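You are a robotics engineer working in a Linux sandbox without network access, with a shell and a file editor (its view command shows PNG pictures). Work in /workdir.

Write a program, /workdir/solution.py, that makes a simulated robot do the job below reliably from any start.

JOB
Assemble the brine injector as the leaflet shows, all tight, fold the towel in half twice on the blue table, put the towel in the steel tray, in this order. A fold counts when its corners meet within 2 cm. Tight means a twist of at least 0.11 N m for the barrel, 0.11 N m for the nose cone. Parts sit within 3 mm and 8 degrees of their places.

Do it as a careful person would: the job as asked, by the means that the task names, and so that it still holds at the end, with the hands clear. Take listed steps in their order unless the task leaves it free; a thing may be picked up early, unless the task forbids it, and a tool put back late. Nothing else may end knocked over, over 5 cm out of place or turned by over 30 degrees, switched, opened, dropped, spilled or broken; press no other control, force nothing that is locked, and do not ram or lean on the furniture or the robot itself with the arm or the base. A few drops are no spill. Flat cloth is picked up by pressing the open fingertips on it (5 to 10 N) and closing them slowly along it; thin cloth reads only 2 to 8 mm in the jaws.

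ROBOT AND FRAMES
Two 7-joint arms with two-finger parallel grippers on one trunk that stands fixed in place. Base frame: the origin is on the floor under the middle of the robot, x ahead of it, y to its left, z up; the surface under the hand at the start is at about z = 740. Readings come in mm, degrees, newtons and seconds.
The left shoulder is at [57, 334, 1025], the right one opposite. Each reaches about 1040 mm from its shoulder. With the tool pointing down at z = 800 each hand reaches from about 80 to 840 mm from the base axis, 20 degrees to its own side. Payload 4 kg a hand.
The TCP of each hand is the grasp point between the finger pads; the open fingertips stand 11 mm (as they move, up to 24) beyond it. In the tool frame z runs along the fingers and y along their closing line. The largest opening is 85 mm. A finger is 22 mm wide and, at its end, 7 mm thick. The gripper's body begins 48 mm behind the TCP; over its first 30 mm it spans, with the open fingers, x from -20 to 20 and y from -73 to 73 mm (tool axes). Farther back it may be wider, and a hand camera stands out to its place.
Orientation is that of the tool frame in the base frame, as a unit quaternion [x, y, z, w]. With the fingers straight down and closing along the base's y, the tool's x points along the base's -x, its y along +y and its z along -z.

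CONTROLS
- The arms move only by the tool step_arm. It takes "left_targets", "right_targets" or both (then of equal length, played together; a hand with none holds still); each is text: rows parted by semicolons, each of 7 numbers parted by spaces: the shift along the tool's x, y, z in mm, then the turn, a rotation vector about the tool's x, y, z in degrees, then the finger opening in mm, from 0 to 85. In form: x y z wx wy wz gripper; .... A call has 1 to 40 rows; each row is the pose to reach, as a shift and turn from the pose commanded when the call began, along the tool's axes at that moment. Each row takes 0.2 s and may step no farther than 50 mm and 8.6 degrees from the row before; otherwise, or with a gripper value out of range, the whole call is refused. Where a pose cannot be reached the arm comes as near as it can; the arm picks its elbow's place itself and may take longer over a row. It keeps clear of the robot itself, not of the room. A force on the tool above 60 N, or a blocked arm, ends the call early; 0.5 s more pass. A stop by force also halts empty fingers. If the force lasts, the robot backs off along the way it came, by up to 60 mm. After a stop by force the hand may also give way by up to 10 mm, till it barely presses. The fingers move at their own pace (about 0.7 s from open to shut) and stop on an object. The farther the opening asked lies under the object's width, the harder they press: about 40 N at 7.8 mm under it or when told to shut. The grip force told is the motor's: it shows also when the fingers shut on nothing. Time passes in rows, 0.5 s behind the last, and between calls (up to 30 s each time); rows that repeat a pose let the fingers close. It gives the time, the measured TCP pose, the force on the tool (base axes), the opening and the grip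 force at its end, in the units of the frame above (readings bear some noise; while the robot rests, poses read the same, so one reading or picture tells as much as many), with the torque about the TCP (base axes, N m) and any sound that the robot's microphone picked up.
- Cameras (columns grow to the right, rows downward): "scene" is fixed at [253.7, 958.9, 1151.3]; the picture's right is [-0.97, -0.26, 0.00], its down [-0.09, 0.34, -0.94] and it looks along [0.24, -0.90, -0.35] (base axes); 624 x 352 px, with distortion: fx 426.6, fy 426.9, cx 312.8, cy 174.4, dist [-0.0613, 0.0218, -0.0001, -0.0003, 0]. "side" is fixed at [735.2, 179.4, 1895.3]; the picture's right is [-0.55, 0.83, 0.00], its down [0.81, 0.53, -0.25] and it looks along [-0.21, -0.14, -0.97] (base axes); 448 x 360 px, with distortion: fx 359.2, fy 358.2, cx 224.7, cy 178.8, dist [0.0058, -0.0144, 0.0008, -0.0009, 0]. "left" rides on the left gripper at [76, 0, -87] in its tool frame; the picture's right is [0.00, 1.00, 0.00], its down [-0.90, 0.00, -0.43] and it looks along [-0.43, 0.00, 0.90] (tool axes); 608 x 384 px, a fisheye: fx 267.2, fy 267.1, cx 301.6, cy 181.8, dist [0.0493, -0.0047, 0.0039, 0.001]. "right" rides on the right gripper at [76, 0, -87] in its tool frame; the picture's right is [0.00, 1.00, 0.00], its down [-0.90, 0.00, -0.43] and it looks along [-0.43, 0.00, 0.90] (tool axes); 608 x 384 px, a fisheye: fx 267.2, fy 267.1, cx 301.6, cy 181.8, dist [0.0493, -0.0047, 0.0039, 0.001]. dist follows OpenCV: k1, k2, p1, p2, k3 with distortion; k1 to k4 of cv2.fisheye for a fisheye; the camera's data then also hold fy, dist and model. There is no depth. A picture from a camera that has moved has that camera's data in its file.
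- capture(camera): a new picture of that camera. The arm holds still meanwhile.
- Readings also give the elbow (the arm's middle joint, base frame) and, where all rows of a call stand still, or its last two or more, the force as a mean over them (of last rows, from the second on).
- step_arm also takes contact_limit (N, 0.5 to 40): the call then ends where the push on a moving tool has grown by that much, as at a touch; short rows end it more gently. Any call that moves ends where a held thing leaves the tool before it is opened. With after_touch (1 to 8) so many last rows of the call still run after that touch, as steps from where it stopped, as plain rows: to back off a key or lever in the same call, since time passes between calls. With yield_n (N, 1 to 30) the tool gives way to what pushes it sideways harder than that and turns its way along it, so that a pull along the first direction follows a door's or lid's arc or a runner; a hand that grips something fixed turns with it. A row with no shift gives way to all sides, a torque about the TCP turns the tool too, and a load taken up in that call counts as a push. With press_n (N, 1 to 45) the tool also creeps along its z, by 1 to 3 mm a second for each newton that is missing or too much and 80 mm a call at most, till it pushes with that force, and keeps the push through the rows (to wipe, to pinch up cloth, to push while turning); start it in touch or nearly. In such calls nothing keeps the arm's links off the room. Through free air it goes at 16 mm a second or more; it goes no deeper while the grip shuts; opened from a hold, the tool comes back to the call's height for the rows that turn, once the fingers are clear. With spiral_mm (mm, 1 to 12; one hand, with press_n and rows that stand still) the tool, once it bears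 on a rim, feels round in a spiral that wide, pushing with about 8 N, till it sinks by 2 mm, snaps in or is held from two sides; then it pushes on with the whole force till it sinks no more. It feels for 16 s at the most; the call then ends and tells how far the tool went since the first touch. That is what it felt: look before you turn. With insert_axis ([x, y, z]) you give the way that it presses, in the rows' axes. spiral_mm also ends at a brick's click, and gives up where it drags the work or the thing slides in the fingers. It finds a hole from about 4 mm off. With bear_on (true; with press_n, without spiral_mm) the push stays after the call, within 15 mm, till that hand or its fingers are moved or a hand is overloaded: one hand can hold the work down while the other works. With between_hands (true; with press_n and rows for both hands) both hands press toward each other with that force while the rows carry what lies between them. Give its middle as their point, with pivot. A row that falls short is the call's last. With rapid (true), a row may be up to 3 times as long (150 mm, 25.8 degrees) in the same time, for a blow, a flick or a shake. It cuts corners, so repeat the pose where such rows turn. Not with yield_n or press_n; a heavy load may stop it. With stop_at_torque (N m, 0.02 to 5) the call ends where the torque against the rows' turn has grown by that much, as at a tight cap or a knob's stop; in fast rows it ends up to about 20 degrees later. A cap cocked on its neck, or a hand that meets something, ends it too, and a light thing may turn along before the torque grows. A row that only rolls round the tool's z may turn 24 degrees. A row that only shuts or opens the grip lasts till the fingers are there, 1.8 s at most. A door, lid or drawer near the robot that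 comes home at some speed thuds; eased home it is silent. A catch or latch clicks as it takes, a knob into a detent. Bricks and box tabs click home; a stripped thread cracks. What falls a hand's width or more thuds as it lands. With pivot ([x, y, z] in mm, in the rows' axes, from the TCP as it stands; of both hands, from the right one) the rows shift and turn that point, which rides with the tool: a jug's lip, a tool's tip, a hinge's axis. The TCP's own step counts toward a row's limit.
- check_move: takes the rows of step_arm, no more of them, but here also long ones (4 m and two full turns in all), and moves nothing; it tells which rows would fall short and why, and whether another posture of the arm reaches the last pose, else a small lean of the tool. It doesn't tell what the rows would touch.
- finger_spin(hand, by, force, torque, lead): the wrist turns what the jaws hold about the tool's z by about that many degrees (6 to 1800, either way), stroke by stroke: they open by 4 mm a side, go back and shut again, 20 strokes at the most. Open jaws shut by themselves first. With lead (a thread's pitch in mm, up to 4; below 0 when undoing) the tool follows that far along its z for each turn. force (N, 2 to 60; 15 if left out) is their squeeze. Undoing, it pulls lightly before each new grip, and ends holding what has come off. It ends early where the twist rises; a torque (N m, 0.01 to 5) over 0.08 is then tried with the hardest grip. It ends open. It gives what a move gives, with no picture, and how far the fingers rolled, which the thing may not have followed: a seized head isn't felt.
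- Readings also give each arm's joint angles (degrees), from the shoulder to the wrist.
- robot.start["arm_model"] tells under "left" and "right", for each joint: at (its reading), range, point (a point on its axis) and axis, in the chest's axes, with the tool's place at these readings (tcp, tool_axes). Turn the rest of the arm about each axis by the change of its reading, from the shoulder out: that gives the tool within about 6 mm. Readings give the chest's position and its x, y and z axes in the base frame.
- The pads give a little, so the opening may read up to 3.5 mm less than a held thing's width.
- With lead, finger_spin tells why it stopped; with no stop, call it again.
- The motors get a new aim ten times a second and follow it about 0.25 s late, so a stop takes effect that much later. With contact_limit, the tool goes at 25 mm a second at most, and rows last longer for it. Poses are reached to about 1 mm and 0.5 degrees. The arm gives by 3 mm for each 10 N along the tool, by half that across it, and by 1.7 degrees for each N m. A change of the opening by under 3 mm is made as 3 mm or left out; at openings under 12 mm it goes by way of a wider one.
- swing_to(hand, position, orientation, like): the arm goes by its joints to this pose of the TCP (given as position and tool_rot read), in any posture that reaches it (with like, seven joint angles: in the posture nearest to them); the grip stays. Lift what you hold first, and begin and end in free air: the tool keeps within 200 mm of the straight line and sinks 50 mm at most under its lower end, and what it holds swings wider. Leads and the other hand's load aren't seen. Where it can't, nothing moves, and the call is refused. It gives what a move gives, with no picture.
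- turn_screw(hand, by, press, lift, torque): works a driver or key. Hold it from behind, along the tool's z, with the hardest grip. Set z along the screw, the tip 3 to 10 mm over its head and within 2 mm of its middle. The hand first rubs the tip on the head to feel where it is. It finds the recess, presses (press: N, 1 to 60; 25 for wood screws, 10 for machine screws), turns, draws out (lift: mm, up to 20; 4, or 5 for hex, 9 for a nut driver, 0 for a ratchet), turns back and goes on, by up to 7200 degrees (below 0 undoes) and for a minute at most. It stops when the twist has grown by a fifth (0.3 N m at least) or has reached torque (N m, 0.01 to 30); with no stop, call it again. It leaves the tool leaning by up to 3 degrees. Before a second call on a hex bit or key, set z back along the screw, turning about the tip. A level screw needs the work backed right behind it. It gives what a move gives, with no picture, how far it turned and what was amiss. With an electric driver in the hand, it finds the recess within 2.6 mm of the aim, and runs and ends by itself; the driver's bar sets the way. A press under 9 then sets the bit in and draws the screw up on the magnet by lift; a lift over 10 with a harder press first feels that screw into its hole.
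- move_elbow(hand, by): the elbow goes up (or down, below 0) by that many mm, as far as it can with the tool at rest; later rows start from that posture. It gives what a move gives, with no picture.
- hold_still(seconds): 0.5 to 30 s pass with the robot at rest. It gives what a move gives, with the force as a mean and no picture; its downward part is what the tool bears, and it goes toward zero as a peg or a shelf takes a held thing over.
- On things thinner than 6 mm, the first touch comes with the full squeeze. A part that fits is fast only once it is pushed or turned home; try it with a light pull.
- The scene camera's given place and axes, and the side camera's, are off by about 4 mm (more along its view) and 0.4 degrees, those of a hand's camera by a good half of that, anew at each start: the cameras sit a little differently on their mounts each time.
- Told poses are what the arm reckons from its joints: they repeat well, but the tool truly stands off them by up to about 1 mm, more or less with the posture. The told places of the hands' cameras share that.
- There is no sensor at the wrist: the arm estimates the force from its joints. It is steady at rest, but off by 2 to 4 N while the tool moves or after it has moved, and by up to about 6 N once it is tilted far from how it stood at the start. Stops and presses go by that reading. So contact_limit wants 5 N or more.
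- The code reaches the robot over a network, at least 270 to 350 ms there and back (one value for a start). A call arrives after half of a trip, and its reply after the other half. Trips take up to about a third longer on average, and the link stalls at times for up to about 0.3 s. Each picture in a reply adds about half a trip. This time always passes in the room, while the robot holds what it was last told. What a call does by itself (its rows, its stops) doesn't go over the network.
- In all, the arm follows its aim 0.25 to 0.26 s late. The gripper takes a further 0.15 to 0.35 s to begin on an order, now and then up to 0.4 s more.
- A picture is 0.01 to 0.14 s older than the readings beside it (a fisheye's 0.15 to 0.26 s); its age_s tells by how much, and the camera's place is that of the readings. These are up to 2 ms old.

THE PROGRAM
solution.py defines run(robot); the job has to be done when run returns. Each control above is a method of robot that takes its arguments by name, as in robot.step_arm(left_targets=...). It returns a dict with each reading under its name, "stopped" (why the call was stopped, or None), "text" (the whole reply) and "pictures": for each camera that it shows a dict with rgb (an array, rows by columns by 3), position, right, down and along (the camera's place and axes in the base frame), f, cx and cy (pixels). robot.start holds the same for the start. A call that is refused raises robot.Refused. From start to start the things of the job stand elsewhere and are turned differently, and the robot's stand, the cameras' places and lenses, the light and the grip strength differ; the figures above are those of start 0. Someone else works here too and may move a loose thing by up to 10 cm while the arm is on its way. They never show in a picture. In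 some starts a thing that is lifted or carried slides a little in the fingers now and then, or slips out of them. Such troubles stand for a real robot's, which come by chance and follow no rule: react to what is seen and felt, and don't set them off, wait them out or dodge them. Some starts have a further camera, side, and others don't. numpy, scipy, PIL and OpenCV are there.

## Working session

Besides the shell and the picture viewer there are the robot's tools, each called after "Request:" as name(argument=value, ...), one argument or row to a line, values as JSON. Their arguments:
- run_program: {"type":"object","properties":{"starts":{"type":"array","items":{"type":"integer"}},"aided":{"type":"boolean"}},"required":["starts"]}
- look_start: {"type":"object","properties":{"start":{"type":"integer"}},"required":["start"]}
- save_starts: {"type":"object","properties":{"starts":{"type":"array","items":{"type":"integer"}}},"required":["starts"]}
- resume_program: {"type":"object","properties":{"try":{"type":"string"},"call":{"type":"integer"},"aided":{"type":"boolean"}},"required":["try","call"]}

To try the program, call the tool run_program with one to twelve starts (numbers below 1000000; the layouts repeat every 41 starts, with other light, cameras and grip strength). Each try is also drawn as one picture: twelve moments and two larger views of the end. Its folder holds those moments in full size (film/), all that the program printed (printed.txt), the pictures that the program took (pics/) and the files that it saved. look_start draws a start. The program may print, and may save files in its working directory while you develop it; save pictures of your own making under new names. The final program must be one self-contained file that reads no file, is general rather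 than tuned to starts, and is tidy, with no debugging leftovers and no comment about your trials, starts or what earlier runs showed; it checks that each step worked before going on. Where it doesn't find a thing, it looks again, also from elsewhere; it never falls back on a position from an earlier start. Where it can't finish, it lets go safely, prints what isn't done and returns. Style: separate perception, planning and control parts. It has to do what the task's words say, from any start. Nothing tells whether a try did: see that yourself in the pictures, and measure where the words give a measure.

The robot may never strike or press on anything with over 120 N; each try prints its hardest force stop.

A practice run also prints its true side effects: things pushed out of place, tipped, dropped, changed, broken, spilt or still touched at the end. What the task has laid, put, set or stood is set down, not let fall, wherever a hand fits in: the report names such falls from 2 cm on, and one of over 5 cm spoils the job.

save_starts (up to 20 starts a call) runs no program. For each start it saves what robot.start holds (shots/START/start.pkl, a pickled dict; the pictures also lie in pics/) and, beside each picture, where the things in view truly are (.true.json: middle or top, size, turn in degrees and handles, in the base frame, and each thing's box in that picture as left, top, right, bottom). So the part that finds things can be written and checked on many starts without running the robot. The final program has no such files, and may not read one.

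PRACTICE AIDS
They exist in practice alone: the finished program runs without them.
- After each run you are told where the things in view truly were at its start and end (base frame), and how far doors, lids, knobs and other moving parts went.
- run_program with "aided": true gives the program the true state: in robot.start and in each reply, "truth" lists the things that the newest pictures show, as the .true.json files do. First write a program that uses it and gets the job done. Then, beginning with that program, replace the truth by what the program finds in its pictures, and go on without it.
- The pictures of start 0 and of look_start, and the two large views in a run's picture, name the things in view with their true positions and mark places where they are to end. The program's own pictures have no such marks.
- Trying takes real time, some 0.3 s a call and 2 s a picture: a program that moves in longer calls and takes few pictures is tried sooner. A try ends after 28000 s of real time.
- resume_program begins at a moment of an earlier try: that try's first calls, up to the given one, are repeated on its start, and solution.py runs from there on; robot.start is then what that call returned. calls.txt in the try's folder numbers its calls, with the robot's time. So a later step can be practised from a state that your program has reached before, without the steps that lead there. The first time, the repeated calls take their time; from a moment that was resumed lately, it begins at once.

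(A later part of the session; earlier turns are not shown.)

```bash
cd /workdir && cp -r src tmp/src_ctx7 && cat src/c_shapes.py && sed -n 60,101p src/a_geom.py && sed -n 110,282p src/h_plan.py
```

```text
def spaced(low, high, step):
    """Evenly spaced values from low to high, at most a step apart."""
    return np.linspace(low, high, int(math.ceil(abs(high - low) / step)) + 1)


def lattice(*axes):
    return np.stack(np.meshgrid(*axes, indexing="ij"), -1).reshape(-1, len(axes)).astype(float)


class Box:
    colour = None

    def __init__(self, low, high):
        self.low, self.high = np.minimum(low, high).astype(float), np.maximum(low, high).astype(float)
        self.vertices = lattice(*zip(self.low, self.high))
        self.skin = lattice(*np.linspace(self.low, self.high, 5).T)

    def distance(self, points):
        q = np.abs(points - (self.low + self.high) / 2) - (self.high - self.low) / 2
        return np.linalg.norm(np.maximum(q, 0), axis=-1) + np.minimum(q.max(-1), 0)

    def samples(self, step):
        return lattice(*(spaced(low, high, step) for low, high in zip(self.low, self.high)))


class Lathe:
    """A convex solid of revolution about z, given by (radius, height) rings."""

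    CIRCLE = np.array([heading(a) for a in np.arange(0, 360, 7.5)])

    def __init__(self, *rings, at=(0.0, 0.0), colour=None):
        self.colour = colour
        self.radii, self.heights = np.array(rings, float).T
        self.at = vec(*at, 0)
        self.vertices = self.skin = np.concatenate([self.at + r * self.CIRCLE + z * Z for r, z in rings])

    def distance(self, points):
        q = points - self.at
        radial = np.hypot(q[..., 0], q[..., 1]) - np.interp(q[..., 2], self.heights, self.radii)
        axial = np.maximum(self.heights[0] - q[..., 2], q[..., 2] - self.heights[-1])
        return np.hypot(np.maximum(radial, 0), np.maximum(axial, 0)) + np.minimum(np.maximum(radial, axial), 0)

    def samples(self, step):
        return np.concatenate([self.at + np.interp(z, self.heights, self.radii) * self.CIRCLE[::6] + z * Z
                               for z in spaced(self.heights[0], self.heights[-1], step)])


class Heap:
    """A convex solid that tapers upwards from a level outline."""

    colour = None

    def __init__(self, ring, height):
        self.vertices = self.skin = np.concatenate([ring, 0.7 * ring + 0.3 * ring.mean(0) + height * Z])
        self.planes = spatial.ConvexHull(self.vertices).equations

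    def distance(self, points):
        return (points @ self.planes[:, :3].T + self.planes[:, 3]).max(-1)


class Shape:
    """A union of convex pieces."""

    def __init__(self, *pieces):
        self.pieces = pieces
        self.vertices = np.concatenate([piece.vertices for piece in pieces])
        low, high = self.vertices.min(0), self.vertices.max(0)
        self.middle, self.height = (low + high) / 2, high[2]
        self.extent = np.linalg.norm(self.vertices - self.middle, axis=1).max()

    def distance(self, points):
        return np.min([piece.distance(points) for piece in self.pieces], axis=0)

    def samples(self, step=10.0):
        return np.concatenate([piece.samples(step) for piece in self.pieces])


class Body:
    """A shape at a pose. With play (three mm, three degrees, in the axes of frame) a fit may correct the pose."""

    def __init__(self, shape, pose, play=(0,) * 6, frame=None, colour=None):
        self.shape, self.pose, self.colour = shape, pose, colour
        self.play = np.array(play, float)
        self.frame = frame or Pose(pose @ shape.middle)

    @property
    def middle(self):
        return self.pose @ self.shape.middle

    @property
    def axis(self):
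        return self.pose.R[:, 2]

    def distance(self, points):
        return self.shape.distance(self.pose.inverse() @ points)

    def at(self, pose, play=(0,) * 6, frame=None):
        return Body(self.shape, pose, play, frame, self.colour)
    return math.degrees(math.acos(np.clip(unit(a) @ unit(b), -1, 1)))


def align(a, b):
    """The least rotation that takes direction a to direction b."""
    axis = np.cross(unit(a), unit(b))
    return np.eye(3) if norm(axis) < 1e-9 else turn(axis, angle_between(a, b))


def down(yaw=0.0, pitch=0.0):
    """Tool orientation: fingers down, the camera looking towards yaw; pitch swings the fingers that way."""
    return turn(Z, yaw) @ turn(Y, -pitch) @ np.diag([-1.0, 1.0, -1.0])


class Pose:
    def __init__(self, p, R=None):
        self.p = np.array(p, float)
        self.R = np.eye(3) if R is None else np.array(R, float)

    def __matmul__(self, other):
        if isinstance(other, Pose):
            return Pose(self.p + self.R @ other.p, self.R @ other.R)
        return np.asarray(other, float) @ self.R.T + self.p

    def inverse(self):
        return Pose(-self.R.T @ self.p, self.R.T)

    def shifted(self, shift):
        return Pose(self.p + shift, self.R)

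    def turned(self, R, about=None):
        about = self.p if about is None else about
        return Pose(about + R @ (self.p - about), R @ self.R)

    def towards(self, other, share):
        w = rotvec(self.R.T @ other.R)
        return Pose(self.p + share * (other.p - self.p), self.R @ from_rotvec(share * w))

    def gap(self, other):
        """Distance and angle to another pose."""
        return norm(other.p - self.p), norm(rotvec(self.R.T @ other.R))

def apart(balls, others):
    """For each row of both, the least distance between two sets of balls."""
    distances = np.linalg.norm(balls[:, :, None, :3] - others[:, None, :, :3], axis=-1)
    return (distances - balls[:, :, None, 3] - others[:, None, :, 3]).min((1, 2))


class Planner:
    """Finds postures and ways for the arms among the things that are known."""

    MARGIN = 28.0

    def __init__(self, arms, things):
        self.arms, self.things = arms, things

    def obstacles(self, *ignoring):
        return [body for name, body in self.things.items() if name not in ("table top", *ignoring)]

    def room(self, arm, balls, *ignoring):
        """For each placing of the balls, their least distance from the things and from the other arm."""
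        coarse = balls[:, (balls[0, :, 3] > 15) | (np.arange(balls.shape[1]) % 9 == 0)]
        return np.min([gaps(balls, self.obstacles(*ignoring)).min(-1),
                       *(apart(coarse, other.claimed()[None]) for other in self.arms if other is not arm)], axis=0)

    def hand_room(self, arm, balls):
        """The same for the hand, which also has to keep off the columns that bear the arms."""
        x, y, _ = arm.kinematics.shoulder
        column = lattice([x], (y, -y), (820, 920, 1020, 1120), [80])
        return np.minimum(self.room(arm, balls), apart(balls[:, ::9], column[None]))

    def postures(self, arm, poses):
        """For each pose the best posture whose links stay clear, and its cost."""
        joints, cost = arm.kinematics.postures(poses)
        cost = cost + np.abs(joints - arm.joints).max(-1) / 200
        rows, order = np.arange(len(poses)), np.argsort(cost, axis=1)
        best, least = joints[rows, order[:, 0]], np.full(len(poses), np.inf)
        for rank in (0, 3, 6, 10, 15):
            pending = rows[np.isinf(least) & np.isfinite(cost[rows, order[:, rank]])]
            if len(pending):
                tried = joints[pending, order[pending, rank]]
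                clear = self.room(arm, link_balls(arm.kinematics.forward(tried)[2])) > 15
                best[pending[clear]] = tried[clear]
                least[pending[clear]] = cost[pending[clear], order[pending[clear], rank]]
        return best, least

    def posture(self, arm, poses):
        """Joint angles for each of these neighbouring poses, all in one posture with the links clear, and its cost."""
        joints, cost = arm.kinematics.postures(poses)
        cost = np.where(np.abs(np.diff(joints, axis=0)).max((0, 2)) < 60, cost.max(0), np.inf)
        for best in np.argsort(cost)[[0, 3, 6, 10, 15]]:
            if np.isfinite(cost[best]) and gaps(link_balls(arm.kinematics.forward(joints[:, best])[2]), self.obstacles()).min() > 15:
                return joints[:, best], float(cost[best])
        return None, np.inf

    def swing_is_clear(self, arm, start, end):
        """Whether the way through the joints between two (pose, joints) keeps the margin, bar at its ends."""
        p, R, skeleton = arm.sweep(start, end, 4)
        balls = placed(arm.balls(), p, R)
        room = np.minimum(self.hand_room(arm, balls), self.room(arm, link_balls(skeleton)))
        needed = np.full(len(room), self.MARGIN)
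        for i in (0, -1):
            moved = np.linalg.norm(balls[..., :3] - balls[i, :, :3], axis=-1).max(1)
            needed = np.minimum(needed, room[i] - 2 + 0.15 * np.maximum(moved - 25, 0))
        return bool((room >= needed).all())

    def free_stops(self, arm, start, poses):
        """Those of the poses that lie in free air and that the arm can swing to in much the same posture."""
        options, cost = arm.kinematics.postures(poses)
        change = np.abs(options - start[1]).max(-1)
        rows, best = np.arange(len(poses)), (cost + change / 8).argmin(1)
        usable = np.isfinite(cost[rows, best]) & (change[rows, best] < 75) & (self.hand_room(arm, placed_at(arm.balls(), poses)) > 15)
        stops = [(poses[i], options[i, best[i]]) for i in rows[usable]]
        return [stop for stop in stops if self.swing_is_clear(arm, start, stop)]

    def ways_out(self, arm, start):
        """Ways from a (pose, joints) up into free air, as lists of such stops."""
        pose, shoulder = start[0], arm.kinematics.shoulder
        inward = unit((shoulder - pose.p) * [1, 1, 0])
        ways = (Z, Z + 0.6 * inward, Z - pose.R[:, 2] / 2, Z + 1.5 * inward, *(Z + turn(Z, a) @ inward for a in (-55, 55)))
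        stops = self.free_stops(arm, start, [pose.shifted(lift * way) for lift in (50, 110, 180, 260) for way in ways])
        found = [[start]] + [[start, stop] for stop in stops]
        hubs = [Pose(vec(x, share * shoulder[1], z), pose.R) for x, z in ((380, 1170), (480, 1100)) for share in (0.3, 1.2)]
        highest = max(found, key=lambda way: way[-1][0].p[2])
        return found + [highest + [hub] for hub in self.free_stops(arm, highest[-1], hubs)]

    def route(self, arm, goal, posture, detour=0):
        """Stops (pose, joints) that lead to the goal, or None. With a detour they pass that many times 100 mm higher."""
        start, end = (arm.pose, arm.joints), (goal, posture)
        if not detour and self.swing_is_clear(arm, start, end):
            return self.split(arm, start, end)

        def length(pair):
            lowest = min(way[-1][0].p[2] for way in pair) - min(arm.pose.p[2], goal.p[2])
            return (sum(40 + norm(b[0].p - a[0].p) for a, b in itertools.pairwise(pair[0] + pair[1][::-1]))
                    + 10 * max(100 * detour - lowest, 0) * (detour > 0))

        pairs = sorted(itertools.product(self.ways_out(arm, start), self.ways_out(arm, end)), key=length)
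        for up, over in pairs[:40] + pairs[40::5] + pairs[-12:]:
            if self.swing_is_clear(arm, up[-1], over[-1]):
                return [stop for leg in itertools.pairwise(up + over[::-1]) for stop in self.split(arm, *leg)]
        return None

    def split(self, arm, start, end):
        """Stops along a swing, so that no piece strays far from its straight line."""
        joints = np.linspace(start[1], end[1], 9)
        p, R, _ = arm.kinematics.forward(joints)
        stray = np.linalg.norm(p - np.linspace(p[0], p[-1], 9), axis=1).max()
        if stray < 150 and p[:, 2].min() > min(p[0, 2], p[-1, 2]) - 35:
            return [end]
        middle = (Pose(p[4], R[4]), joints[4])
        return self.split(arm, start, middle) + self.split(arm, middle, end)

    def rows_for(self, arm, stops):
        """The way through these stops as (pose, joints) a row apart, or None where elbow or wrist have to be led."""
        rows = []
        for start, end in itertools.pairwise([(arm.pose, arm.joints), *stops]):
            p, R, skeleton = arm.sweep(start, end, 2)
            flips = start[1][1] < 0 or start[1][5] * end[1][5] < 200
            if flips or gaps(link_balls(skeleton[::3])[:, :-2], self.obstacles(), 60).min() < 60:
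                return None
            poses = [Pose(*pair) for pair in zip(p, R)]
            progress = np.cumsum([0] + [max(a.gap(b) / vec(47, 8.2)) + 1e-6 for a, b in itertools.pairwise(poses)])
            for place in np.interp(spaced(0, progress[-1], 1)[1:], progress, np.arange(len(poses))):
                i = min(int(place), len(poses) - 2)
                rows.append((poses[i].towards(poses[i + 1], place - i), start[1] + place / (len(poses) - 1) * (end[1] - start[1])))
        return rows

    def rows_for_both(self, goals):
        """Rows that take both arms to their (pose, joints) at the same time, or None."""
        tracks = {}
        for arm, goal in goals.items():
            stops = Planner([arm], self.things).route(arm, *goal)
            tracks[arm] = stops and self.rows_for(arm, stops)
        if not all(tracks.values()):
            return None
        for delays in ((0, 0), (0, 5), (5, 0), (0, 12), (12, 0)):
            rows = {arm: [(arm.pose, arm.joints)] * (1 + delay) + track for delay, (arm, track) in zip(delays, tracks.items())}
            rows = {arm: track + track[-1:] * (max(map(len, rows.values())) - len(track)) for arm, track in rows.items()}
            room = apart(*(arm.bulk(*zip(*track), arm.width) for arm, track in rows.items()))
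            if room.min() > min(self.MARGIN, room[0] - 3, room[-1] - 3):
                return {arm: track[1:] for arm, track in rows.items()}
        return None

    def choices(self, arm, poses, costs=0.0, margin=15.0):
        """The cheapest few of these poses that the arm can take and that differ from each other, as (pose, joints)."""
        joints, cost = self.postures(arm, poses)
        room = self.hand_room(arm, placed_at(arm.balls(), poses))
        cost = np.where(room > margin, cost + costs + np.maximum(1 - room / 40, 0), np.inf)
        chosen = []
        while len(chosen) < 4 and np.isfinite(cost.min()):
            chosen.append((poses[cost.argmin()], joints[cost.argmin()]))
            cost[[max(chosen[-1][0].gap(pose)) < 40 for pose in poses]] = np.inf
        return chosen


def viewpoint(target, distance, R, above=8.0):
    """The tool pose, turned as R, whose camera has the target so many degrees above the middle of its picture."""
    return Pose(target - distance * (R @ CAMERA.R @ turn(X, above) @ Z) - R @ CAMERA.p, R)


def unseen(points, pose, bodies):
    """The share of the points that these bodies hide from the camera of a hand at this pose."""
    return hidden(points, pose @ CAMERA.p, bodies).mean()


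def through(poses, counts):
    """Poses on the straight lines between these, so many on each."""
    return [a.towards(b, (i + 1) / count) for (a, b), count in zip(itertools.pairwise(poses), counts) for i in range(count)]


def paces(paths, step, turn_by):
    """How many steps each leg takes where several paths are run in the same time."""
    needs = [[max(a.gap(b) / vec(step, turn_by)) for a, b in itertools.pairwise(path)] for path in paths]
    return np.maximum(np.ceil(np.max(needs, axis=0)), 1).astype(int)
```

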